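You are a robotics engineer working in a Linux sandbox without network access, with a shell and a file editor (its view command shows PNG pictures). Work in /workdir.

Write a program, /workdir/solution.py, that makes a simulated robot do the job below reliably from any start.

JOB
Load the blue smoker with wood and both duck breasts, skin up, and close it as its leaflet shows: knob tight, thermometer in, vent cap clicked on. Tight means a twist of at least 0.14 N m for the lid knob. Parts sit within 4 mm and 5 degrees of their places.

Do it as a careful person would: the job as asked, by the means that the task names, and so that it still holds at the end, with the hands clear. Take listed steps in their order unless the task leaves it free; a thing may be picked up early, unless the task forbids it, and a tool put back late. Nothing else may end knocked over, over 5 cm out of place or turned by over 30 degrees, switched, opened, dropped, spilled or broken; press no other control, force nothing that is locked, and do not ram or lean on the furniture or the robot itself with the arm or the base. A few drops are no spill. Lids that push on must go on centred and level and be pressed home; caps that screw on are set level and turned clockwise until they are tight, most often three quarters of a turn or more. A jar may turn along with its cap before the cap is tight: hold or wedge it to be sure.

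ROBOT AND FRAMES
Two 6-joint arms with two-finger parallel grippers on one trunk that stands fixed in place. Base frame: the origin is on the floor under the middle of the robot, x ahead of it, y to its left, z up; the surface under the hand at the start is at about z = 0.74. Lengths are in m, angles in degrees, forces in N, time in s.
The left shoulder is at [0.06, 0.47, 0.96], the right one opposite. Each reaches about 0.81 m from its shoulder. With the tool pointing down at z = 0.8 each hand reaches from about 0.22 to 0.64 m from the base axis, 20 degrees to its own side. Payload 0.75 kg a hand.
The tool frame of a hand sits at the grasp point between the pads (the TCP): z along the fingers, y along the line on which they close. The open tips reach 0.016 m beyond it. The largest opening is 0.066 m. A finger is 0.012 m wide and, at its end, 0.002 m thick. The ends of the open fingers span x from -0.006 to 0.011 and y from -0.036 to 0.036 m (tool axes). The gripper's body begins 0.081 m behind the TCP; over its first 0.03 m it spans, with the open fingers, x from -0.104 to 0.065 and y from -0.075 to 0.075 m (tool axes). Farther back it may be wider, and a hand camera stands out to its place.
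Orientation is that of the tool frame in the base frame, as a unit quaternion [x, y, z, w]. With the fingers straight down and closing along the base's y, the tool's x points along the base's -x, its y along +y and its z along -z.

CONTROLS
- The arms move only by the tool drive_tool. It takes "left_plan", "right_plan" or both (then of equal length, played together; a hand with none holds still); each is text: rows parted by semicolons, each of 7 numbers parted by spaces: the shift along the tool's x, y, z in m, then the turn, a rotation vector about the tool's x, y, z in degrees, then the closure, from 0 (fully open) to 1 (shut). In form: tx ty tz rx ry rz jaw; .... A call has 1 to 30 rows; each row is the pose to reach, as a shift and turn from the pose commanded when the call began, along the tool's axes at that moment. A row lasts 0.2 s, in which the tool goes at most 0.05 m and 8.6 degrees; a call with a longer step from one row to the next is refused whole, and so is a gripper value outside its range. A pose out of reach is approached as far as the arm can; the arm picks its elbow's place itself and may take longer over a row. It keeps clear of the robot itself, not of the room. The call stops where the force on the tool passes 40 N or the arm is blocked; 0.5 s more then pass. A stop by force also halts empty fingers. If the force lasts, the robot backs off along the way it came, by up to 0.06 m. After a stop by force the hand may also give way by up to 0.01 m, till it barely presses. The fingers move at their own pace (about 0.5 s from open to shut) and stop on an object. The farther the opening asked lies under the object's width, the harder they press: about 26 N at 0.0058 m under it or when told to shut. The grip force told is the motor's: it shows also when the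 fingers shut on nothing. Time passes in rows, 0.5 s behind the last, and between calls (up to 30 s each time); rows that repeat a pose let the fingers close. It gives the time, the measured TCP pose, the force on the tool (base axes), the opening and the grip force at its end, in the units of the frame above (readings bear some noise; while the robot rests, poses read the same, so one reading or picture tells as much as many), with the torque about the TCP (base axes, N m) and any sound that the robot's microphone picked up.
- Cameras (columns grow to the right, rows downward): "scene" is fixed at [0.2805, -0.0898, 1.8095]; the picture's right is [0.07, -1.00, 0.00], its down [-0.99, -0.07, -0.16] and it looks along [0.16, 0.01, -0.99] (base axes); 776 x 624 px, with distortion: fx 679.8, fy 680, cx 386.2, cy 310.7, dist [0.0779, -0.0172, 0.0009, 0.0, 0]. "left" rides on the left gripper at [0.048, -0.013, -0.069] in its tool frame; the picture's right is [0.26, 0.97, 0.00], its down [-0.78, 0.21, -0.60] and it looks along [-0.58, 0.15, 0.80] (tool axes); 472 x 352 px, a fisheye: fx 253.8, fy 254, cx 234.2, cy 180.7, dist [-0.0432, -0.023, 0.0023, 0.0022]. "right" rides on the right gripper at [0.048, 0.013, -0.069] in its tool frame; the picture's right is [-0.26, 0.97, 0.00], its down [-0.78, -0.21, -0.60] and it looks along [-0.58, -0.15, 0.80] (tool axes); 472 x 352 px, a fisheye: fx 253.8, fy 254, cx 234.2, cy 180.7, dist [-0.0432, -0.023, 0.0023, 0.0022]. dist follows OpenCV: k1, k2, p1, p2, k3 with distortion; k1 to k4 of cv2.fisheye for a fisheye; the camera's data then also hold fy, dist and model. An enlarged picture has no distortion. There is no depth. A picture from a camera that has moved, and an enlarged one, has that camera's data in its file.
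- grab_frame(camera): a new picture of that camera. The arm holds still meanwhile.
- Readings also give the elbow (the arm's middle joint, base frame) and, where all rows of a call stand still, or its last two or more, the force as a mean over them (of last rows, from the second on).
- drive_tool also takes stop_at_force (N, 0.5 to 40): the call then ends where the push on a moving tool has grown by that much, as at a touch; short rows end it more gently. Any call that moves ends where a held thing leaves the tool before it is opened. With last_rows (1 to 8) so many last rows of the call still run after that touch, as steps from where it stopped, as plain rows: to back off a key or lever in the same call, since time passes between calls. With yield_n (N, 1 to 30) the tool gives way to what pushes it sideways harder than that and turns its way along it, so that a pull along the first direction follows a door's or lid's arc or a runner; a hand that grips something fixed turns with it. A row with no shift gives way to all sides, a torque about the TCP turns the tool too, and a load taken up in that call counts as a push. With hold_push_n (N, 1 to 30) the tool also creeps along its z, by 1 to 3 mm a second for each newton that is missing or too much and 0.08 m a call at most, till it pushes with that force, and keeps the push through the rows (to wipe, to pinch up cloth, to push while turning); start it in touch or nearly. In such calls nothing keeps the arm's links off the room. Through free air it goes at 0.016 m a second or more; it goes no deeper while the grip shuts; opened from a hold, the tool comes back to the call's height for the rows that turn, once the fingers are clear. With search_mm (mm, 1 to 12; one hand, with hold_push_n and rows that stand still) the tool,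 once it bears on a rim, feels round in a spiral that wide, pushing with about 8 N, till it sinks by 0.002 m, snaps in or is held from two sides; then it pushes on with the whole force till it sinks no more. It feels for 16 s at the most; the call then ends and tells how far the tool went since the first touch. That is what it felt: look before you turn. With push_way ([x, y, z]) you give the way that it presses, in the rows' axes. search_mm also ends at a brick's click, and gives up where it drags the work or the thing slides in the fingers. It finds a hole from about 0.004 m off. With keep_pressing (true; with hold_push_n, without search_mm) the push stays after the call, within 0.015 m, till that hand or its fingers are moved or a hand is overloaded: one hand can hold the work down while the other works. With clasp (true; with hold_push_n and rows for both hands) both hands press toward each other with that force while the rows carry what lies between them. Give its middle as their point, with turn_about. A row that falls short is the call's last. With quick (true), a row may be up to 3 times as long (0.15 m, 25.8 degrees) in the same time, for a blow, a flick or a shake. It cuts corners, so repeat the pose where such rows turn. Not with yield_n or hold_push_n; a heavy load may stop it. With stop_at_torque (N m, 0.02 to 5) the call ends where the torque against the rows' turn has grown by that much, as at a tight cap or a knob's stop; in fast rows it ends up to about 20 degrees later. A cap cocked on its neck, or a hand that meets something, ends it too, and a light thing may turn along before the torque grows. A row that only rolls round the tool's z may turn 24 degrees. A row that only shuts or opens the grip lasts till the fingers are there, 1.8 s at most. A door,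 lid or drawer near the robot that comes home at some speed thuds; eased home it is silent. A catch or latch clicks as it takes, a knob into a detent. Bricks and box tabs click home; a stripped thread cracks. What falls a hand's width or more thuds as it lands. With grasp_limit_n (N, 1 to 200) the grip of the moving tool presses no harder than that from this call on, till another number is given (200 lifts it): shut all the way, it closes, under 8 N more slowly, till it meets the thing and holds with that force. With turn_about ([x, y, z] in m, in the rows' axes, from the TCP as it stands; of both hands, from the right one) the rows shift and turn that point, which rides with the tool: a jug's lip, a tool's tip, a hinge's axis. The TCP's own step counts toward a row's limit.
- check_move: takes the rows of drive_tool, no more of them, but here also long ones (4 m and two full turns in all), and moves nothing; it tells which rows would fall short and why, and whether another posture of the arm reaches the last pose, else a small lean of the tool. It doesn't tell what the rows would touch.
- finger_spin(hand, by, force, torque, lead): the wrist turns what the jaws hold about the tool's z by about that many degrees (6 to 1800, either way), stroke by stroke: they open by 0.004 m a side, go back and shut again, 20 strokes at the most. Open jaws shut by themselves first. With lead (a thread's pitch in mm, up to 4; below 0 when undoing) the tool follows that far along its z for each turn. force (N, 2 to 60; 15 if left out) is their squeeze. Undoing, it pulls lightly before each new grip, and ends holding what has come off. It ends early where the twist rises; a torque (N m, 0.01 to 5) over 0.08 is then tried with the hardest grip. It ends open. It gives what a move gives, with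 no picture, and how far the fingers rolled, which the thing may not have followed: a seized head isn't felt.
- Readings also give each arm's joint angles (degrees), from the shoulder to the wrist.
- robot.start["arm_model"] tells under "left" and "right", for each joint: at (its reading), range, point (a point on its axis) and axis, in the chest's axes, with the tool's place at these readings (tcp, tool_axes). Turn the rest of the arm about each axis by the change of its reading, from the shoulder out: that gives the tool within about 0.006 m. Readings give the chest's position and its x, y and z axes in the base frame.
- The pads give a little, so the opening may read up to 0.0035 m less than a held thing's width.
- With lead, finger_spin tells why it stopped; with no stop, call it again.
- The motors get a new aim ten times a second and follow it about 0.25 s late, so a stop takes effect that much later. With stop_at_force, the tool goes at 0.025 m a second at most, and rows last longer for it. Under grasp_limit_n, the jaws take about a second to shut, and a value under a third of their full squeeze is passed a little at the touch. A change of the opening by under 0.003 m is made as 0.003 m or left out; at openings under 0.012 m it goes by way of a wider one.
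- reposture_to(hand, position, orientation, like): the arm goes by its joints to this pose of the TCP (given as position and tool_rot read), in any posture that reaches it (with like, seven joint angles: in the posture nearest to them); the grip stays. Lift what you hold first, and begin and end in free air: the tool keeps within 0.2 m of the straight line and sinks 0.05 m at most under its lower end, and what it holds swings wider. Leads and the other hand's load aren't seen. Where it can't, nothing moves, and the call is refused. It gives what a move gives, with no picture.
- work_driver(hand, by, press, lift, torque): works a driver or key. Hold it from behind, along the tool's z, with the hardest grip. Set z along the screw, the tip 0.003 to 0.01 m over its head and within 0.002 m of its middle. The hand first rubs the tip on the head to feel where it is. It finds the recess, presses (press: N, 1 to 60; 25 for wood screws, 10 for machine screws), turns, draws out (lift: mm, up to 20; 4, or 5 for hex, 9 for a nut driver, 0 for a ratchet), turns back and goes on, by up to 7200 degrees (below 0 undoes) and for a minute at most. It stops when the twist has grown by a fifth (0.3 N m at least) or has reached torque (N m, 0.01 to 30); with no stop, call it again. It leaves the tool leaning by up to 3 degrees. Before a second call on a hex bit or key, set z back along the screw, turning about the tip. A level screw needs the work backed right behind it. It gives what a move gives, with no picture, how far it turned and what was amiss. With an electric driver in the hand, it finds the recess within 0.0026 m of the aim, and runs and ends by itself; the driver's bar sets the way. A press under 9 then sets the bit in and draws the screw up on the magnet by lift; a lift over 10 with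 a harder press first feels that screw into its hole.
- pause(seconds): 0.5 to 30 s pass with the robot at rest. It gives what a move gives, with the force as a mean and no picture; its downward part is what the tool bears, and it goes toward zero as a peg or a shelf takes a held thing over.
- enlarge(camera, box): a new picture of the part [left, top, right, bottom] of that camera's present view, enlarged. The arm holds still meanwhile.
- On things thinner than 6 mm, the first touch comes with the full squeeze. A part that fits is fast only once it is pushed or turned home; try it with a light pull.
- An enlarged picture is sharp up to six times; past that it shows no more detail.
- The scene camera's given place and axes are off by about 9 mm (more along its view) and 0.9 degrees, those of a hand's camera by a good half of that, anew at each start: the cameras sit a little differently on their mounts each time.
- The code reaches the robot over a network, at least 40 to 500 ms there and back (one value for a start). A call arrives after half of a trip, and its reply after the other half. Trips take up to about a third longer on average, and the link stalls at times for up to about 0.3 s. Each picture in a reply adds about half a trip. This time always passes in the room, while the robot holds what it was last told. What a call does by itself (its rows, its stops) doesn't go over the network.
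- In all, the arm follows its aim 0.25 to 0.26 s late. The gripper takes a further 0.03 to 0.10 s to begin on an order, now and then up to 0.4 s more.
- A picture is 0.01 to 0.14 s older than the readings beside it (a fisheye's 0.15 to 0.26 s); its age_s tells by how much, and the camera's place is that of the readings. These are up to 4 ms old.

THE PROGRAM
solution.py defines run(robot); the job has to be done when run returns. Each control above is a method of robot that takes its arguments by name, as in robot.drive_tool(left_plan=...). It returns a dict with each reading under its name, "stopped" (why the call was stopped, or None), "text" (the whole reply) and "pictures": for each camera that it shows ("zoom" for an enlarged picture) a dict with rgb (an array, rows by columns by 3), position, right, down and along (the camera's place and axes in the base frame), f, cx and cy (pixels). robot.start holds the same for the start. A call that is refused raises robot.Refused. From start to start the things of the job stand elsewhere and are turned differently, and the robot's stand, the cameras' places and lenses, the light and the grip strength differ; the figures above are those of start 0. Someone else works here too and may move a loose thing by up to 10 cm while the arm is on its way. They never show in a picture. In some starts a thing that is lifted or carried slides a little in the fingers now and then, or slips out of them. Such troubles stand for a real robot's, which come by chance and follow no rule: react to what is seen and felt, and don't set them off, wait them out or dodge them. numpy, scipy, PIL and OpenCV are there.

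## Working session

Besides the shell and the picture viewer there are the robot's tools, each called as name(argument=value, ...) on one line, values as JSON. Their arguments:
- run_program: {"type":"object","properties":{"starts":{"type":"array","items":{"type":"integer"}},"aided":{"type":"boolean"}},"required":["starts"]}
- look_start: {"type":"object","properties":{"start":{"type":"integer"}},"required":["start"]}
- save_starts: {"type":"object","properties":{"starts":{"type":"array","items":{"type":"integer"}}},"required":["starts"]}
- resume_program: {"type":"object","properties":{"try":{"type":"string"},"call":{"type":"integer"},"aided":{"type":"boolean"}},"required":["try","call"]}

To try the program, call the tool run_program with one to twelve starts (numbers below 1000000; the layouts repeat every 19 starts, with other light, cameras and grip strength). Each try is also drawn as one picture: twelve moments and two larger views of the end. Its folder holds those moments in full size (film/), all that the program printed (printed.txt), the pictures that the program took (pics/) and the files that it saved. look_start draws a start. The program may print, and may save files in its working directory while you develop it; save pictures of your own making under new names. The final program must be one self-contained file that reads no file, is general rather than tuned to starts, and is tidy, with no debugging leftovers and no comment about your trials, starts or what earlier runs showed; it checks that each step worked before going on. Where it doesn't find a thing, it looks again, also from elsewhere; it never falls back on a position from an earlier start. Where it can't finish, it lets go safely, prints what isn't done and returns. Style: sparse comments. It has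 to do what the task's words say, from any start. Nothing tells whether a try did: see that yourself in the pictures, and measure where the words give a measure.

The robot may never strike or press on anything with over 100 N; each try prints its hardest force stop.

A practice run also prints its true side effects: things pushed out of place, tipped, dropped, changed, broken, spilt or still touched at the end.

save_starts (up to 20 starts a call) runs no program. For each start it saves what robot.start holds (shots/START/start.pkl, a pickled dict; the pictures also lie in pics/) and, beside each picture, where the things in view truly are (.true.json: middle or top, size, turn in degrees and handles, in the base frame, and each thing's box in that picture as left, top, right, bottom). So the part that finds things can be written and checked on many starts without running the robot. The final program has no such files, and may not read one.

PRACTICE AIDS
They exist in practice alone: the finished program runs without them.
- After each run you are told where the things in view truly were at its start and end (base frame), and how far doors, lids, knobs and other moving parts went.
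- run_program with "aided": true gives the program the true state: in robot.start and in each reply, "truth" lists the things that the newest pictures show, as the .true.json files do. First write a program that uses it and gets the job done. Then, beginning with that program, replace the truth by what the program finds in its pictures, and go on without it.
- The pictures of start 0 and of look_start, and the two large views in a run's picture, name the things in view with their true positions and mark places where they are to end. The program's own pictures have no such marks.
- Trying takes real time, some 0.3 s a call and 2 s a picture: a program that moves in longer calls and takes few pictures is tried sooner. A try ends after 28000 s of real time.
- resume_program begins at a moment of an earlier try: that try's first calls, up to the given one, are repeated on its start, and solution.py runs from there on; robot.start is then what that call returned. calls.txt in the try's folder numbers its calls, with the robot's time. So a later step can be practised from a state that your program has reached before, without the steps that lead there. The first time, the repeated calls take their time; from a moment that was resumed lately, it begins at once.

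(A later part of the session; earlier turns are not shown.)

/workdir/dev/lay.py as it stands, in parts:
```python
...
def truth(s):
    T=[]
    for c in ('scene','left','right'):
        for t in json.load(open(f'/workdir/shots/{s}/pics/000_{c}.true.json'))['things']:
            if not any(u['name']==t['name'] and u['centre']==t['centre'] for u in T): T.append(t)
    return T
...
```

```bash
cd /workdir; cat src/c_models.py src/d_belief.py
```

```text
# ---------------------------------------------------------------- shapes of the things
# A thing's frame is at the middle of its foot. An edge row holds a point, its tangent, the way
# inward, the change of tone expected on going inward (or zeros) and a weight.

WOOD, BLUE, STEEL, BLACK = (0, -0.26, 0), (0, 0.44, 0.06), (0, 0, 0), (-0.45, 0, 0)
WHITE, RED, SKIN = (0.15, -0.03, 0), (-0.1, -0.74, -0.5), (0.05, -0.25, -0.05)
ANY, DARKER, LIGHTER = (0, 0, 0), (-1, 0, 0), (1, 0, 0)


def edge_rows(points, tangents, inward, cue, weight):
    parts = (tangents, inward, cue)
    return np.c_[points, np.hstack([np.broadcast_to(p, points.shape) for p in parts]), np.full(len(points), weight)]


def line(a, b, inward, cue=ANY, weight=1.0, count=20):
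    return edge_rows(np.linspace(a, b, count), unit(np.subtract(b, a)), inward, cue, weight)


def ring(centre, radius, cue, weight=1.0, count=24):
    out = np.array([rz(a)[:, 0] for a in np.arange(count) * 360 / count])
    return edge_rows(centre + radius * out, np.cross(EZ, out), -out, cue, weight)


def rectangle(a, b, z, cue=ANY, weight=1.0, count=20):
    sides = ((EX, a, b), (-EX, a, b), (EY, b, a), (-EY, b, a))
    return np.vstack([line(d * far + z * EZ - np.cross(EZ, d) * (half - 5),
                           d * far + z * EZ + np.cross(EZ, d) * (half - 5), -d, cue, weight, count)
                      for d, far, half in sides])


class Outline:
    """The rim, and the sharp edges inside it, of a convex shape as seen from a point."""

    def __init__(self, corners, tone, count, weight=1.0, creases=0.0):
        hull = ConvexHull(corners)
        self.tone, self.count, self.weight, self.creases = tone, count, weight, creases
        self.middle, self.planes = hull.points[hull.vertices].mean(0), hull.equations
        face, slot = np.nonzero(hull.neighbors > np.arange(len(hull.neighbors))[:, None])
        self.faces = face, hull.neighbors[face, slot]
        self.ends = [hull.points[hull.simplices[face, (slot + k) % 3]] for k in (1, 2)]
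        self.sharp = (self.planes[self.faces[0], :3] * self.planes[self.faces[1], :3]).sum(1) < 0.5

    def edges(self, eye):
        front = self.planes[:, :3] @ eye + self.planes[:, 3] > 0
        one, other = front[self.faces[0]], front[self.faces[1]]
        rim = one != other
        use = rim | (one & other & self.sharp & (self.creases > 0))
        a, b, rim = self.ends[0][use], self.ends[1][use], rim[use]
        if not len(a):
            return np.zeros((0, 13))
        length = norm(unit(a - eye) - unit(b - eye), axis=1)
        total = np.cumsum(length)
        at = (np.arange(self.count) + 0.5) / self.count * total[-1]
        k = np.searchsorted(total, at)
        points = b[k] + (a[k] - b[k]) * ((total[k] - at) / length[k])[:, None]
        rows = edge_rows(points, unit(b[k] - a[k]), unit(self.middle - points), ANY, self.weight)
        rows[rim[k], 9:12] = np.nan
        rows[~rim[k], 12] *= self.creases
        return rows


def lathe(profile, y=0):
    return np.array([rz(a) @ [r, 0, z] + y * EY for a in range(0, 360, 9) for r, z in profile])


def stack(levels, corner=0.0):
    """Corners of rounded rectangles given as half length, half width and height."""
    return np.array([np.r_[np.sign(rz(a)[:2, 0]) * [x - corner, y - corner], z] + corner * rz(a)[:, 0]
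                     for a in np.add.outer([0, 90, 180, 270], [1, 45, 89]).ravel() for x, y, z in levels])


def breast(profile, power=2.6):
    t = np.radians(np.arange(0, 360, 7.5))
    x, y = (np.sign(v) * abs(v) ** (2 / power) for v in (np.cos(t), np.sin(t)))
    return np.vstack([np.c_[x * a, y * b, np.full(len(t), z)] for a, b, z in profile])


class Kind:
    def __init__(self, size, tone, solids, outlines, marks=()):
        self.size, self.tone, self.solids, self.outlines = np.array(size, float), tone, solids, outlines
        self.marks = np.vstack([np.zeros((0, 13)), *marks])


def grid_wires():
    wires = [Outline(stack([(56, 1, 1.6), (56, 0.1, 0.8), (56, 0.1, 3), (56, 1, 2.4)]) + 12.1 * k * EY, STEEL, 8, 0.3)
             for k in range(-7, 8) if k]
    rod = lathe([(1.6, -1), (1.6, 1)])[::3]
    for half, far, order in ((56, 97, [2, 0, 1]), (90, 62, [0, 2, 1])):
        wires += [Outline((rod * [1, 1, half])[:, order] + np.array([s * far, 1.6, 0])[order], STEEL, 36)
                  for s in (-1, 1)]
    return wires


PAN_WALLS = [box((s * 65, s * 68), (-103, 103), (0, 62)) for s in (-1, 1)] + \
            [box((-68, 68), (s * 100, s * 103), (0, 62)) for s in (-1, 1)]
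COLLAR, GROMMET = -70.1, 83.2
KINDS = {
    "pan": Kind((136, 206, 62), BLUE, PAN_WALLS + [slab(66, 101, 0, 3)],
                [Outline(stack([(66.7, 101.7, 3.5), (68, 103, 61.5)]), BLUE, 120, creases=0.01)],
                [rectangle(64.4, 99.4, 61.7, weight=0.5)]),
    "lid": Kind((136, 206, 52), BLUE,
                [slab(67, 102, 7, 39.5), drum(3, 40, 52), drum(8, 40, 52, COLLAR), drum(8, 40, 48, GROMMET)],
                [Outline(stack([(68, 103, 7), (68, 103, 38), (66, 101, 40)], 2), BLUE, 120),
                 Outline(lathe([(8, 40), (8, 47), (7, 48)], GROMMET), BLACK, 24),
                 Outline(lathe([(8, 40), (8, 52)], COLLAR), STEEL, 20, 0.6),
                 Outline(lathe([(3, 40), (3, 52)]), STEEL, 12, 0.6)],
                [ring([0, COLLAR, 52], 5.3, DARKER, 0.6, 16)]),
    "guard": Kind((112, 188, 37), STEEL, [slab(55, 93, 0, 27), slab(6, 50, 26, 37)],
                  [Outline(stack([(56, 94, 26), (56, 94, 30.5)]), STEEL, 120),
                   Outline(stack([(6, 50, 26.5), (6, 50, 35), (4, 48, 37)]), STEEL, 40, 0.7)]),
    "grid": Kind((127, 197, 30), STEEL, [slab(62, 97, 0, 1), slab(20, 1.5, 2, 30)],
                 grid_wires() + [Outline(stack([(20, 1.5, 3), (20, 1.5, 30)]), STEEL, 30, 0.7, 1)]),
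    "block": Kind((32, 28, 17), WOOD, [slab(16, 14, 0, 17)],
                  [Outline(stack([(15.8, 13.8, 0.3), (15.8, 13.8, 16.7)]), WOOD, 72, creases=1)]),
    "duck": Kind((112, 50, 26), SKIN, [Solid(breast([(55, 24, 0), (55, 24, 14), (35, 13, 25)])[::3])],
                 [Outline(breast([(53, 22.5, 0), (56, 25, 4), (56, 25, 13), (52, 22, 20), (42, 16, 24), (25, 8, 26)]),
                          SKIN, 80)]),
    "knob": Kind((36, 36, 28), BLACK, [drum(17.5, 14, 27.5), drum(9, 0, 14)],
                 [Outline(lathe([(15, 14), (17.2, 15), (18, 17), (18, 25), (17.2, 27), (15, 28)]), BLACK, 60)]),
    "cap": Kind((24, 24, 17), RED, [drum(12, 0, 17)],
                [Outline(lathe([(12, 0), (12, 15), (11.4, 16.4), (10, 17)]), RED, 50)]),
    "thermometer": Kind((36, 36, 53), STEEL, [drum(18, 40, 52.5), drum(2, 0, 40)],
                        [Outline(lathe([(17, 40), (18, 41), (18, 52), (17, 53)]), STEEL, 50, 0.7)],
                        [ring([0, 0, 53], 16.6, LIGHTER, count=36), ring([0, 0, 53.3], 1.7, DARKER, count=10)]),
    "stand": Kind((80, 44, 40), WOOD, [slab(40, 22, 0, 40)],
                  [Outline(stack([(40, 22, 0), (40, 22, 40)]), WOOD, 110, creases=1)]),
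    "board": Kind((280, 66, 8), WHITE, [slab(140, 33, 0, 8)],
                  [Outline(stack([(140, 33, 0.5), (140, 33, 7.5)], 2), WHITE, 140)]),
}

TIP = np.array([2.7, 0, 16])
HAND_BODY = [box((-25, 38), (-75, 75), (-108, -81)), box((-104, -30), (-23, 23), (-140, -92)),
             box((-30, 32), (-32, 32), (-215, -100))]


def finger_solids(width):
    """The two fingers, each as a blade and a knuckle, in the tool frame."""
    blade = [(-2.1, 0, 16), (7.5, 0, 16), (-2.1, 2.2, 16), (7.5, 2.2, 16),
             (-26, 6, -50), (21, 6, -50), (-26, 30, -50), (21, 30, -50)]
    knuckle = [(x, y, z) for x, z in ((18, -35), (30, -47), (28, -60), (20, -81), (-22, -81), (-27, -50))
               for y in (6, 26 if z > -55 else 38)]
    return [Solid((np.array(part) + width / 2 * EY) * [1, s, 1]) for part in (blade, knuckle) for s in (-1, 1)]


def finger_edges(width):
    rows = []
    for s in (-1, 1):
        y, out = s * (width / 2 + 0.12), s * EY
        inner, outer = np.array([-0.36, s * 0.1, -1]), np.array([0.2, s * 0.43, -1])
        rows += [line([-1, y, 16.1], [5, y, 16.1], out - EZ, DARKER, count=8),
                 line([-2.1, y, 16] + 3 * inner, [-2.1, y, 16] + 50 * inner, out, DARKER, count=24),
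                 line([7.5, y + s * 2.15, 16] + 2 * outer, [7.5, y + s * 2.15, 16] + 30 * outer, -EX, DARKER)]
    return np.vstack(rows)


def visible_edges(kind, T, eye, others):
    """The edges of a thing at T that the eye can see; others lists (kind, pose) of the things around."""
    local = apply(inv(T), eye)
    parts = [outline.edges(local) for outline in kind.outlines]
    tones = np.vstack([np.tile(o.tone, (len(p), 1)) for o, p in zip(kind.outlines, parts)] + [kind.marks[:, :3]])
    rows = np.vstack(parts + [kind.marks])
    behind, nearest = np.tile(np.array(WOOD), (len(rows), 1)), np.full(len(rows), np.inf)
    clear = np.ones(len(rows), bool)
    for other, place in [(kind, T)] + others:
        into = inv(place) @ T
        start, points = apply(into, local), apply(into, rows[:, :3])
        slack = 3 / norm(points - start, axis=1)
        for solid in other.solids:
            t = solid.crossing(start, points, -0.8 if place is T else 0.3)
            clear &= t > 1 - slack
            behind[t < nearest], nearest = other.tone, np.minimum(t, nearest)
    contrast = tones - behind
    rim = np.isnan(rows[:, 9])
    rows[rim, 9:12] = (unit(contrast) * (norm(contrast, axis=1, keepdims=True) > 0.2))[rim]
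    return rows[clear]


# ---------------------------------------------------------------- arm geometry

UPPER, BEND, FORE, HAND = 305.85, 11.227, 300.0, 199.7


def chain(side, q):
    """The tool's pose, and a point on and the direction of each joint's axis."""
    waist = rz(q[0])
    forearm = waist @ ry(q[1] + q[2])
    rolled = forearm @ rz(q[3])
    tool = rolled @ ry(q[4]) @ rz(q[5])
    shoulder = np.array([60, 470 * side, 960.0])
    elbow = shoulder + UPPER * (waist @ ry(q[1] + BEND))[:, 2]
    wrist = elbow + FORE * forearm[:, 2]
    return (pose(wrist + HAND * tool[:, 2], tool), np.array([shoulder, shoulder, elbow, wrist, wrist, wrist]),
            np.array([EZ, waist[:, 1], waist[:, 1], forearm[:, 2], rolled[:, 1], tool[:, 2]]))


def fk(side, q):
    return chain(side, q)[0]


def jacobian(side, q):
    T, points, axes = chain(side, q)
    return np.r_[np.radians(np.cross(axes, T[:3, 3] - points).T), axes.T]


def ik(side, T):
    w = T[:3, 3] - HAND * T[:3, 2] - [60, 470 * side, 960]
    cosine = (w @ w - UPPER ** 2 - FORE ** 2) / (2 * UPPER * FORE)
    if abs(cosine) >= 1:
        return None
    bend = np.arccos(cosine)
    upper = np.arctan2(np.hypot(w[0], w[1]), w[2]) - np.arctan2(FORE * np.sin(bend), UPPER + FORE * cosine)
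    waist, upper, bend = np.degrees([np.arctan2(w[1], w[0]), upper, bend])
    M = (rz(waist) @ ry(upper + bend)).T @ T[:3, :3]
    wrist = [np.arctan2(M[1, 2], M[0, 2]), np.arccos(np.clip(M[2, 2], -1, 1)), np.arctan2(M[2, 1], -M[2, 0])]
    return np.r_[waist, upper - BEND, bend + BEND, np.degrees(wrist)]


def joint_loads(side, q):
    """How much of the arm's weight each joint bears, about 1 at full stretch."""
    outward = fk(side, q)[:3, 2] @ rz(q[0])[:, 0]
    upper, fore = np.sin(np.radians([q[1] + BEND, q[1] + q[2]]))
    return np.array([0, 0.6 * upper + 0.4 * fore + 0.1 * outward, fore + 0.25 * outward, 0, outward, 0])


# ---------------------------------------------------------------- estimation

class Belief:
    """An extended Kalman filter over named vectors and poses."""

    def __init__(self):
        self.value, self.slots, self.cov = {}, {}, np.zeros((0, 0))

    def __getitem__(self, name):
        return self.value[name]

    def moved(self, name, step):
        value = self.value[name]
        return nudge(value, step) if value.ndim == 2 else value + step

    def put(self, name, value, sd):
        """Sets a block afresh, independent of all others."""
        if name not in self.slots:
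            self.slots[name] = np.arange(len(sd)) + len(self.cov)
            self.cov = np.pad(self.cov, (0, len(sd)))
        slot = self.slots[name]
        self.value[name] = value
        self.cov[slot], self.cov[:, slot] = 0, 0
        self.cov[slot, slot] = np.square(sd)

    def blur(self, name, sd):
        self.cov[self.slots[name], self.slots[name]] += np.square(sd)

    def fade(self, name, keep, sd):
        slot = self.slots[name]
        self.value[name] = self.value[name] * keep
        self.cov[slot] *= keep
        self.cov[:, slot] *= keep
        self.blur(name, np.sqrt(1 - keep ** 2) * np.array(sd))

    def slope(self, function, names):
        """A pose that depends on the named blocks, and its derivative."""
        T, H = function(), np.zeros((6, len(self.cov)))
        for name in set(names):
            saved = self.value[name]
            for column, step in zip(self.slots[name], np.eye(len(self.slots[name])) * 1e-3):
                self.value[name] = self.moved(name, step)
                H[:, column] = between(T, function()) * 1e3
                self.value[name] = saved
        return T, H

    def derive(self, name, function, names, sd):
        """Replaces a pose by a function of the present state."""
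        T, H = self.slope(function, names)
        slot, cross = self.slots[name], H @ self.cov
        self.cov[slot], self.cov[:, slot] = cross, cross.T
        self.cov[np.ix_(slot, slot)] = cross @ H.T + np.diag(np.square(sd))
        self.value[name] = T

    def absorb(self, H, spread, step, information):
        """Takes in a step that was fitted with spread as its prior."""
        gain = self.cov @ H.T
        change = gain @ np.linalg.solve(spread, step)
        self.cov = self.cov - gain @ np.linalg.solve(information @ spread + np.eye(len(step)), information) @ gain.T
        self.cov = (self.cov + self.cov.T) / 2
        self.value = {name: self.moved(name, change[slot]) for name, slot in self.slots.items()}

    def measure(self, H, miss, sd):
        spread = H @ self.cov @ H.T + np.diag(np.square(sd))
        self.absorb(H, spread, miss, np.eye(len(miss)) * 1e6)
```

```bash
cd /workdir; cat dev/lib.py dev/arm1.py dev/c2.py dev/lay.py
```

```text
import glob,pickle,sys,json
DBG=[]
for _f in sorted(glob.glob('/workdir/src/[a-y]_*.py')): exec(compile(open(_f).read(),_f,'exec'))
np.set_printoptions(precision=2,suppress=True,linewidth=170)
NAMES={'smoker pan':'pan','cherry wood block':'block','drip guard':'guard','wire smoker grid':'grid','cured duck breast':'duck','smoker lid':'lid','lid thermometer':'thermometer','lid knob':'knob','vent cap':'cap','thermometer stand':'stand','narrow meat board':'board'}
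def tpose(t): return flat(t['centre'][0]*1000,t['centre'][1]*1000,t['yaw'],t['foot_top_z'][0]*1000)
def readT(r,h): return pose(np.array(r[h+'_position'])*1000,Rotation.from_quat(r[h+'_tool_rot']).as_matrix())
def readq(r,h):
    side=1 if h=='left' else -1
    q=np.array(r[h+'_joint angles'])[[0,1,3,4,5,6]]*[-side,1,1,-side,1,-side]
    J=jacobian(side,q)/.04; e=between(fk(side,q),readT(r,h))/.04
    return q+np.linalg.solve(J.T@J+np.eye(6)/.035**2,J.T@e)
def show(shot,dbg=(),k=1,gamma=.65,mask=False,crop=0):
    im=(255*(shot.lens['rgb'][:,:,::-1]/255)**gamma).astype('u1')
    if mask: im[shot.free==0]=im[shot.free==0]//2+np.array([60,0,60],'u1')
    im=cv2.resize(im,None,fx=k,fy=k,interpolation=cv2.INTER_CUBIC if k>1 else cv2.INTER_AREA); U=[]
    for s,u,w in dbg:
        if s is not shot: continue
        U.append(u)
        for x,a in zip(u,w): cv2.circle(im,(int((x[0]+.5)*k*8-4),int((x[1]+.5)*k*8-4)),8,(0,255,0) if a>.3 else (0,0,255),-1,cv2.LINE_AA,3)
    if crop and U:
        U=np.vstack(U)*k; lo=np.maximum(0,U.min(0)-crop).astype(int); hi=(U.max(0)+crop).astype(int); im=im[lo[1]:hi[1],lo[0]:hi[0]]
    return im
def pack(ims,W=1500,out='/workdir/dev/v.png'):
    rows=[];cur=[]
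    for i in ims:
        if cur and sum(x.shape[1]+4 for x in cur)+i.shape[1]>W: rows.append(cur);cur=[]
        cur.append(i)
    rows.append(cur); o=[]
    for r in rows:
        H=max(x.shape[0] for x in r); o.append(np.hstack([np.pad(x,((0,H+4-x.shape[0]),(0,4),(0,0))) for x in r]))
    W=max(m.shape[1] for m in o); cv2.imwrite(out,np.vstack([np.pad(m,((0,0),(0,W-m.shape[1]),(0,0))) for m in o]))
def label(im,t):
    im=np.ascontiguousarray(im); cv2.putText(im,t,(3,13),0,.45,(0,0,0),3); cv2.putText(im,t,(3,13),0,.45,(0,255,255),1); return im
import pickle
np.set_printoptions(precision=1,suppress=True,linewidth=170)
LAG=np.array([[-.14,.12],[.41,3.35],[-.1,.8],[-.15,.15],[-.22,.34],[-.33,.28]])
def loads(side,q):
    rad=fk(side,q)[:3,2]@rz(q[0])[:,0]; up,fo=np.sin(np.radians([q[1]+BEND,q[1]+q[2]]))
    return np.array([1,max(.2,up*.6+fo*.4+rad*.1),max(.2,fo+rad*.25),1,1,1])
class Arm:
    def __init__(s,robot,h,log):
        s.robot,s.h,s.log=robot,h,log; s.side=1 if h=='left' else -1; s.r=robot.start; s.jaw=0; s.way=np.zeros(6,int); s.extra=np.zeros(6); s.qc=s.q-s.lag(s.q,s.way)
    @property
    def q(s): return readq(s.r,s.h)
    @property
    def T(s): return readT(s.r,s.h)
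    def lag(s,q,way): return LAG[range(6),way]*loads(s.side,q)+s.extra
    def repost(s,T):
        q0=s.q; s.r=s.robot.reposture_to(hand=s.h,position=list(T[:3,3]/1000),orientation=list(Rotation.from_matrix(T[:3,:3]).as_quat())); s.qc=ik(s.side,T); s.way=(s.qc<q0)*1; s.log.append(('repost',s.h,s.qc,s.r))
    def park(s): s.repost(pose([50,s.side*200,1030],rz(-s.side*90)@DOWN))
    def play(s,Q,jaw=None,**kw):
        if jaw is not None: s.jaw=jaw
        for i in range(0,len(Q),30):
            B=inv(fk(s.side,s.qc)); rows=[]
            for q in Q[i:i+30]:
                D=B@fk(s.side,q); rows.append([*D[:3,3]/1000,*turn_of(D),s.jaw])
            s.r=s.robot.drive_tool(**{s.h+'_plan':';'.join(' '.join('%.6f'%v for v in r) for r in rows)},**kw)
            prev=s.qc; s.qc=Q[i:i+30][-1].copy(); s.log.append(('go',s.h,s.qc,s.r,prev))
            if 'out of reach' in s.r['text'] or s.r['stopped']:
                print('!!',(s.r['stopped'] or '')[:90],[l for l in s.r['text'].split('\n') if 'reach' in l]); s.way[1]=0; s.qc=s.q; s.qc[1]-=s.lag(s.q,s.way)[1]; return False
        return True
    def follow(s,Q,hold=1,**kw):
        last=s.q; rows=[]; prev=s.qc
        for q in Q:
            moved=abs(q-last)>.04; s.way=np.where(moved,q<last,s.way); last=np.where(moved,q,last); c=q-s.lag(q,s.way)
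            d=between(fk(s.side,prev),fk(s.side,c)); n=int(max(np.linalg.norm(d[:3])/45,np.linalg.norm(d[3:])/8.2))+1
            rows+=list(np.linspace(prev,c,n+1)[1:]); prev=c
        return s.play(rows+[prev]*hold,**kw)
    def go(s,T,step=25,**kw):
        A=s.T; d=between(A,T); n=int(max(np.linalg.norm(d[:3])/step,np.linalg.norm(d[3:])/(step*.3)))+1
        Q=[ik(s.side,nudge(A,d*t)) for t in np.linspace(0,1,n+1)[1:]]
        return s.follow(Q,**kw)
    def settle(s,T,n=3,tol=1.):
        q=ik(s.side,T)
        for i in range(n):
            d=between(s.T,T)
            if np.linalg.norm(d[:3])<tol and np.linalg.norm(d[3:])<.6: break
            e=q-s.q; move=abs(e)>[.05,.05,.07,.2,.15,.3]; way=np.where(move,e<0,s.way)
            c=np.where(move,np.where(way==s.way,s.qc+e,q-s.lag(q,way)),s.qc); s.way=way
            s.play(list(np.linspace(s.qc,c,3)[1:])+[c])
        return between(s.T,T)
    def grip(s,jaw,**kw): s.play([s.qc]*3,jaw=jaw,**kw); return s.r[s.h+'_gripper_width']*1000
    def snap(s,cam=None):
        r=s.robot.grab_frame(camera=cam or s.h); s.log.append(('snap',s.h,s.qc,r)); return r
    def zoom(s,box,cam=None):
        r=s.robot.enlarge(camera=cam or s.h,box=box); s.log.append(('zoom',s.h,s.qc,r)); return r
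def thing(r,name): return [t for t in r['truth'] if t['name']==name]
def tpose(t): return pose([t['centre'][0]*1000,t['centre'][1]*1000,t['foot_top_z'][0]*1000],rz(t['yaw']))
from lib import *
from lay import truth
import time
run=sys.argv[1]; st=int(run.split('start')[1]); log=pickle.load(open(f'/workdir/runs/{run}/log.pkl','rb'))
M0=pickle.load(open('mount.pkl','rb'))[0]
B=Belief(); K={}
for t in truth(st):
    if t['name'] in NAMES:
        n=NAMES[t['name']]; n2=n+str(sum(k.startswith(n) for k in K)); K[n2]=KINDS[n]; B.put(n2,tpose(t),[.4,.4,.2,.1,.1,.4])
B.put('scene',np.eye(4),[7,7,10,.7,.7,.7])
def look(shot,cam,names,what,extra=.25):
    out=[]
    for n in what:
        shot.T=cam(); T0=shot.T
        T,H=B.slope(lambda:T0@inv(cam())@B[n],names+[n]); S=H@B.cov@H.T+np.diag([extra,extra,extra,.1,.1,.1])**2
        oth=[(K[m],B[m]) for m in K if m!=n]
        d,I,share,cnt=fit_edges(shot,lambda X:visible_edges(K[n],X,T0[:3,3],oth),T,S,4 if S[3,3]>2 else 2)
        if share>.4 and cnt>25: B.absorb(H,S,d,I); out.append((n,inv(T0)@nudge(T,d),T0,I,share,cnt))
        else: out.append((n,None,T0,I,share,cnt))
    return out
ims=[]
for e in log:
    if e[0]=='zoom':
        s=Shot(e[3]['pictures']['zoom']); T=s.T; o=look(s,lambda:pose(T[:3,3]+B['scene'][:3,3],B['scene'][:3,:3]@T[:3,:3]),['scene'],[NAMES[e[4]['name']]+'0']); print(o[0][0],o[0][4:],between(np.eye(4),B['scene']))
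data={}
for h,side in(('left',1),('right',-1)):
    B.put('dq',np.zeros(6),[1.5,1.5,1.5,2,2,2]); B.put('off',np.eye(4),[4,4,4,2,2,2]); B.put('loc',np.zeros(6),[1]*6); data[h]=[]; mount=None; t0=time.time()
    S=[(e,log[i-1]) for i,e in enumerate(log) if e[0]=='snap' and h in e[3]['pictures']][:26]
    for e,prev in S:
        r=prev[3]; q=readq(r,h); w=r[h+'_gripper_width']*1000; s=Shot(e[3]['pictures'][h])
        if mount is None:
            s.T=M0[h]; d,I,sh,c=fit_edges(s,lambda T:finger_edges(w),np.eye(4),np.diag([4,4,4,.35,.35,.35])**2,4); mount=inv(nudge(np.eye(4),d))@M0[h]; print(h,'mount',between(M0[h],mount),sh)
        s.T=mount
        for f in finger_solids(w): s.hide(np.eye(4),f,1.2)
        B.put('loc',np.zeros(6),[2.5,2.5,2.5,1,1,1])
        tool=lambda:nudge(fk(side,q+B['dq'])@B['off'],B['loc'])
        near=sorted(['pan0','lid0','guard0','board0','grid0'],key=lambda n:(n=='grid0',n=='board0',-(unit(B[n][:3,3]-tool()[:3,3])@tool()[:3,:3]@unit(np.array([-.2,0,.9])))))
        o=look(s,lambda:tool()@mount,['dq','off','loc'],near)
        T,H=B.slope(tool,['dq','off','loc']); C=H@B.cov@H.T
        data[h].append((q,T,C,e[2],prev[4])); 
        if len(data[h]) in(1,2,10): ims.append(show(s,DBG,1,mask=True)); print([(x[0],round(x[4],2),x[5]) for x in o],between(fk(side,q),T),np.sqrt(np.diag(C)))
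    print(time.time()-t0)
pickle.dump(data,open(f'cal_{st}.pkl','wb')); pack(ims)
import json,glob
def truth(s):
    T=[]
    for c in ('scene','left','right'):
        for t in json.load(open(f'/workdir/shots/{s}/pics/000_{c}.true.json'))['things']:
            if not any(u['name']==t['name'] and u['centre']==t['centre'] for u in T): T.append(t)
    return T
if __name__=='__main__':
    names=set()
    for s in range(19):
        T=truth(s)
        short={'smoker pan':'pan','cherry wood block':'blk','drip guard':'grd','wire smoker grid':'grid','cured duck breast':'duck','smoker lid':'lid','lid thermometer':'th','lid knob':'knob','vent cap':'cap','thermometer stand':'stand','narrow meat board':'board'}
        print(s,' '.join(f"{short[t['name']]}({t['centre'][0]*1000:.0f},{t['centre'][1]*1000:.0f},{t['yaw']:.0f})" for t in T if t['name'] in short and short[t['name']] not in('stand','board')), 'z',T[0]['foot_top_z'][0])
        for t in T: names.add((t['name'],tuple(t['size']),tuple(t['foot_top_z']),tuple(k for k in t if k not in ('name','centre','size','yaw','tilt','foot_top_z','box'))))
    for n in sorted(names): print(n)
```

```bash
cd /workdir/dev; python3 lay.py; python3 - <<'E'
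from lay import truth
for s in range(19):
    print(s,[(t['name'][:6],[round(c*1000) for c in t['centre'][:2]],round(t['yaw'])) for t in truth(s) if 'stand' in t['name'] or 'board' in t['name']])
print(truth(0)[0])
E
```

```text
0 pan(594,-33,-82) blk(305,-28,-79) blk(445,-310,103) blk(440,-250,71) grd(597,-188,-90) grid(600,-352,-81) duck(428,173,-94) duck(424,29,-90) lid(596,158,-86) th(384,-121,-70) knob(378,-308,99) cap(397,-159,110) z 0.74
1 pan(591,65,-91) blk(470,-51,79) blk(352,-181,134) blk(369,-258,-73) grd(602,-86,-89) grid(544,-238,-87) duck(424,248,-104) duck(395,107,-100) lid(589,232,-89) th(398,-60,-85) knob(295,-261,142) cap(402,-100,95) z 0.74
2 pan(603,77,-92) blk(347,-1,99) blk(378,-324,-120) blk(277,-161,34) grd(570,-80,-86) grid(528,-241,-82) duck(432,269,-92) duck(431,125,-88) lid(600,255,90) th(406,-68,-60) knob(298,-283,64) cap(427,-103,120) z 0.74
3 pan(587,66,-88) blk(383,-210,-95) blk(330,-76,-69) blk(439,-209,155) grd(583,-99,-91) grid(599,-250,-88) duck(394,267,-85) duck(412,125,-81) lid(591,262,-96) th(441,-72,-107) knob(294,-327,175) cap(429,-110,73) z 0.74
4 pan(610,64,-88) blk(331,-5,-20) blk(519,-69,-132) blk(594,-58,55) grd(305,-191,-16) grid(571,-202,-94) duck(425,245,-89) duck(433,102,-85) lid(597,242,-92) th(431,-53,-85) knob(424,-285,83) cap(434,-93,95) z 0.74
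5 pan(599,115,-82) blk(339,116,110) blk(426,-236,125) blk(318,31,-24) grd(612,-48,-90) grid(592,-200,-91) duck(431,302,-92) duck(431,158,-88) lid(587,299,-87) th(421,24,-77) knob(325,-191,115) cap(430,-14,103) z 0.74
6 pan(589,183,-97) blk(375,-54,80) blk(431,106,125) blk(367,-139,-65) grd(608,16,-98) grid(606,-142,-87) duck(416,374,-93) duck(414,230,-89) lid(592,356,-87) th(426,38,-129) knob(344,-227,-109) cap(400,7,51) z 0.74
7 pan(596,69,-81) blk(358,-97,112) blk(451,-285,-169) blk(365,-152,63) grd(604,-93,-94) grid(599,-249,-85) duck(410,262,-93) duck(406,118,-89) lid(597,245,-90) th(426,-21,-90) knob(298,-74,-139) cap(425,-61,90) z 0.74
8 pan(586,-45,-91) blk(399,-71,2) blk(344,-223,157) blk(325,-124,43) grd(593,-188,-90) grid(592,-342,-84) duck(416,175,-93) duck(414,31,-89) lid(596,120,-89) th(449,-158,-97) knob(337,-286,-13) cap(444,-198,83) z 0.74
9 pan(587,174,-95) blk(433,-103,140) blk(326,55,137) blk(339,-156,-48) grd(582,-1,-90) grid(589,-149,-91) duck(401,362,-106) duck(367,222,-102) lid(605,365,-92) th(431,82,-86) knob(287,-75,-60) cap(434,43,94) z 0.74
10 pan(593,182,-91) blk(465,-1,74) blk(325,206,-179) blk(452,-198,-40) grd(599,24,-93) grid(620,-139,-95) duck(438,340,-93) duck(435,196,-89) lid(603,366,-92) th(389,66,-104) knob(373,-228,-172) cap(379,27,76) z 0.74
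11 pan(596,59,-92) blk(312,49,-174) blk(280,0,-4) blk(350,-242,172) grd(576,-100,-99) grid(549,-265,-90) duck(419,246,-95) duck(411,102,-91) lid(595,245,-77) th(427,-14,-92) knob(296,-327,75) cap(426,-54,88) z 0.74
12 pan(605,167,-89) blk(369,-54,169) blk(405,-194,-90) blk(340,-269,113) grd(604,16,-91) grid(615,-156,-95) duck(382,371,-84) duck(403,228,-80) lid(594,330,-84) th(457,40,-93) knob(275,119,153) cap(455,0,87) z 0.74
13 pan(604,157,-88) blk(426,-151,155) blk(356,-145,-119) blk(290,-219,53) grd(589,12,-91) grid(618,-152,-90) duck(383,341,-92) duck(382,197,-88) lid(594,328,-98) th(406,74,-60) knob(352,-46,-124) cap(426,39,120) z 0.74
14 pan(603,168,-93) blk(355,-147,88) blk(433,-37,-65) blk(329,-257,-77) grd(585,6,-95) grid(570,-152,-86) duck(399,337,-106) duck(365,197,-102) lid(587,355,-92) th(390,77,-61) knob(276,-31,84) cap(409,42,119) z 0.74
15 pan(599,66,-82) blk(312,-303,30) blk(396,-91,-89) blk(353,-224,93) grd(615,-94,-89) grid(607,-253,-90) duck(376,236,-83) duck(398,94,-79) lid(597,255,-89) th(466,-65,-107) knob(368,-162,-32) cap(455,-104,73) z 0.74
16 pan(606,178,-85) blk(413,-64,129) blk(328,-35,4) blk(327,-93,99) grd(600,13,-90) grid(570,-133,-92) duck(369,344,-85) duck(387,201,-81) lid(597,347,-92) th(418,40,-98) knob(289,28,68) cap(413,0,82) z 0.74
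17 pan(608,77,-90) blk(365,-125,10) blk(309,-303,-113) blk(444,-170,41) grd(611,-98,-81) grid(616,-251,91) duck(358,196,-93) duck(356,52,-89) lid(593,253,-99) th(439,-46,-99) knob(380,-258,130) cap(433,-86,81) z 0.74
18 pan(587,-32,-92) blk(336,23,103) blk(419,-367,-87) blk(431,-259,137) grd(597,-188,-90) grid(587,-348,-81) duck(431,152,-92) duck(431,8,-88) lid(590,167,-85) th(403,-147,-126) knob(305,-259,-52) cap(379,-179,54) z 0.74
('cherry wood block', (0.032, 0.028, 0.017), (0.74, 0.757), ())
('cured duck breast', (0.112, 0.05, 0.026), (0.748, 0.774), ())
('drip guard', (0.112, 0.188, 0.037), (0.74, 0.777), ())
('lid knob', (0.036, 0.036, 0.028), (0.74, 0.768), ())
('lid thermometer', (0.036, 0.036, 0.053), (0.746, 0.799), ())
('narrow meat board', (0.28, 0.066, 0.008), (0.74, 0.748), ())
('smoked duck chunk', (0.032, 0.024, 0.026), (0.75, 0.774), ())
('smoker lid', (0.136, 0.206, 0.052), (0.74, 0.792), ())
('smoker pan', (0.136, 0.206, 0.062), (0.74, 0.802), ())
('thermometer stand', (0.08, 0.044, 0.04), (0.74, 0.78), ())
('vent cap', (0.024, 0.024, 0.017), (0.78, 0.797), ())
('wire smoker grid', (0.127, 0.197, 0.03), (0.74, 0.77), ())
0 [('thermo', [390, -138], -70), ('narrow', [426, 101], -92)]
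1 [('narrow', [409, 178], -102), ('thermo', [400, -78], -85)]
2 [('thermo', [416, -84], -60), ('narrow', [432, 197], -90)]
3 [('thermo', [436, -89], -107), ('narrow', [403, 196], -83)]
4 [('thermo', [432, -71], -85), ('narrow', [429, 174], -87)]
5 [('thermo', [425, 7], -77), ('narrow', [431, 230], -90)]
6 [('thermo', [414, 24], -129), ('narrow', [415, 302], -91)]
7 [('narrow', [408, 190], -91), ('thermo', [426, -39], -90)]
8 [('thermo', [447, -176], -97), ('narrow', [415, 103], -91)]
9 [('thermo', [432, 64], -86), ('narrow', [384, 292], -104)]
10 [('thermo', [384, 49], -104), ('narrow', [436, 268], -91)]
11 [('thermo', [427, -32], -92)]
12 [('narrow', [392, 300], -82), ('thermo', [456, 22], -93)]
13 [('thermo', [415, 58], -60), ('narrow', [382, 269], -90)]
14 [('thermo', [399, 62], -61), ('narrow', [382, 267], -104)]
15 [('thermo', [461, -82], -107), ('narrow', [387, 165], -81)]
16 [('thermo', [416, 22], -98), ('narrow', [378, 273], -83)]
17 [('narrow', [357, 124], -91), ('thermo', [436, -64], -99)]
18 [('narrow', [431, 80], -90), ('thermo', [392, -162], -126)]
{'name': 'smoker pan', 'centre': [0.594, -0.033, 0.771], 'size': [0.136, 0.206, 0.062], 'yaw': -82.0, 'tilt': 0, 'foot_top_z': [0.74, 0.802], 'box': [309, 157, 404, 296]}
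```

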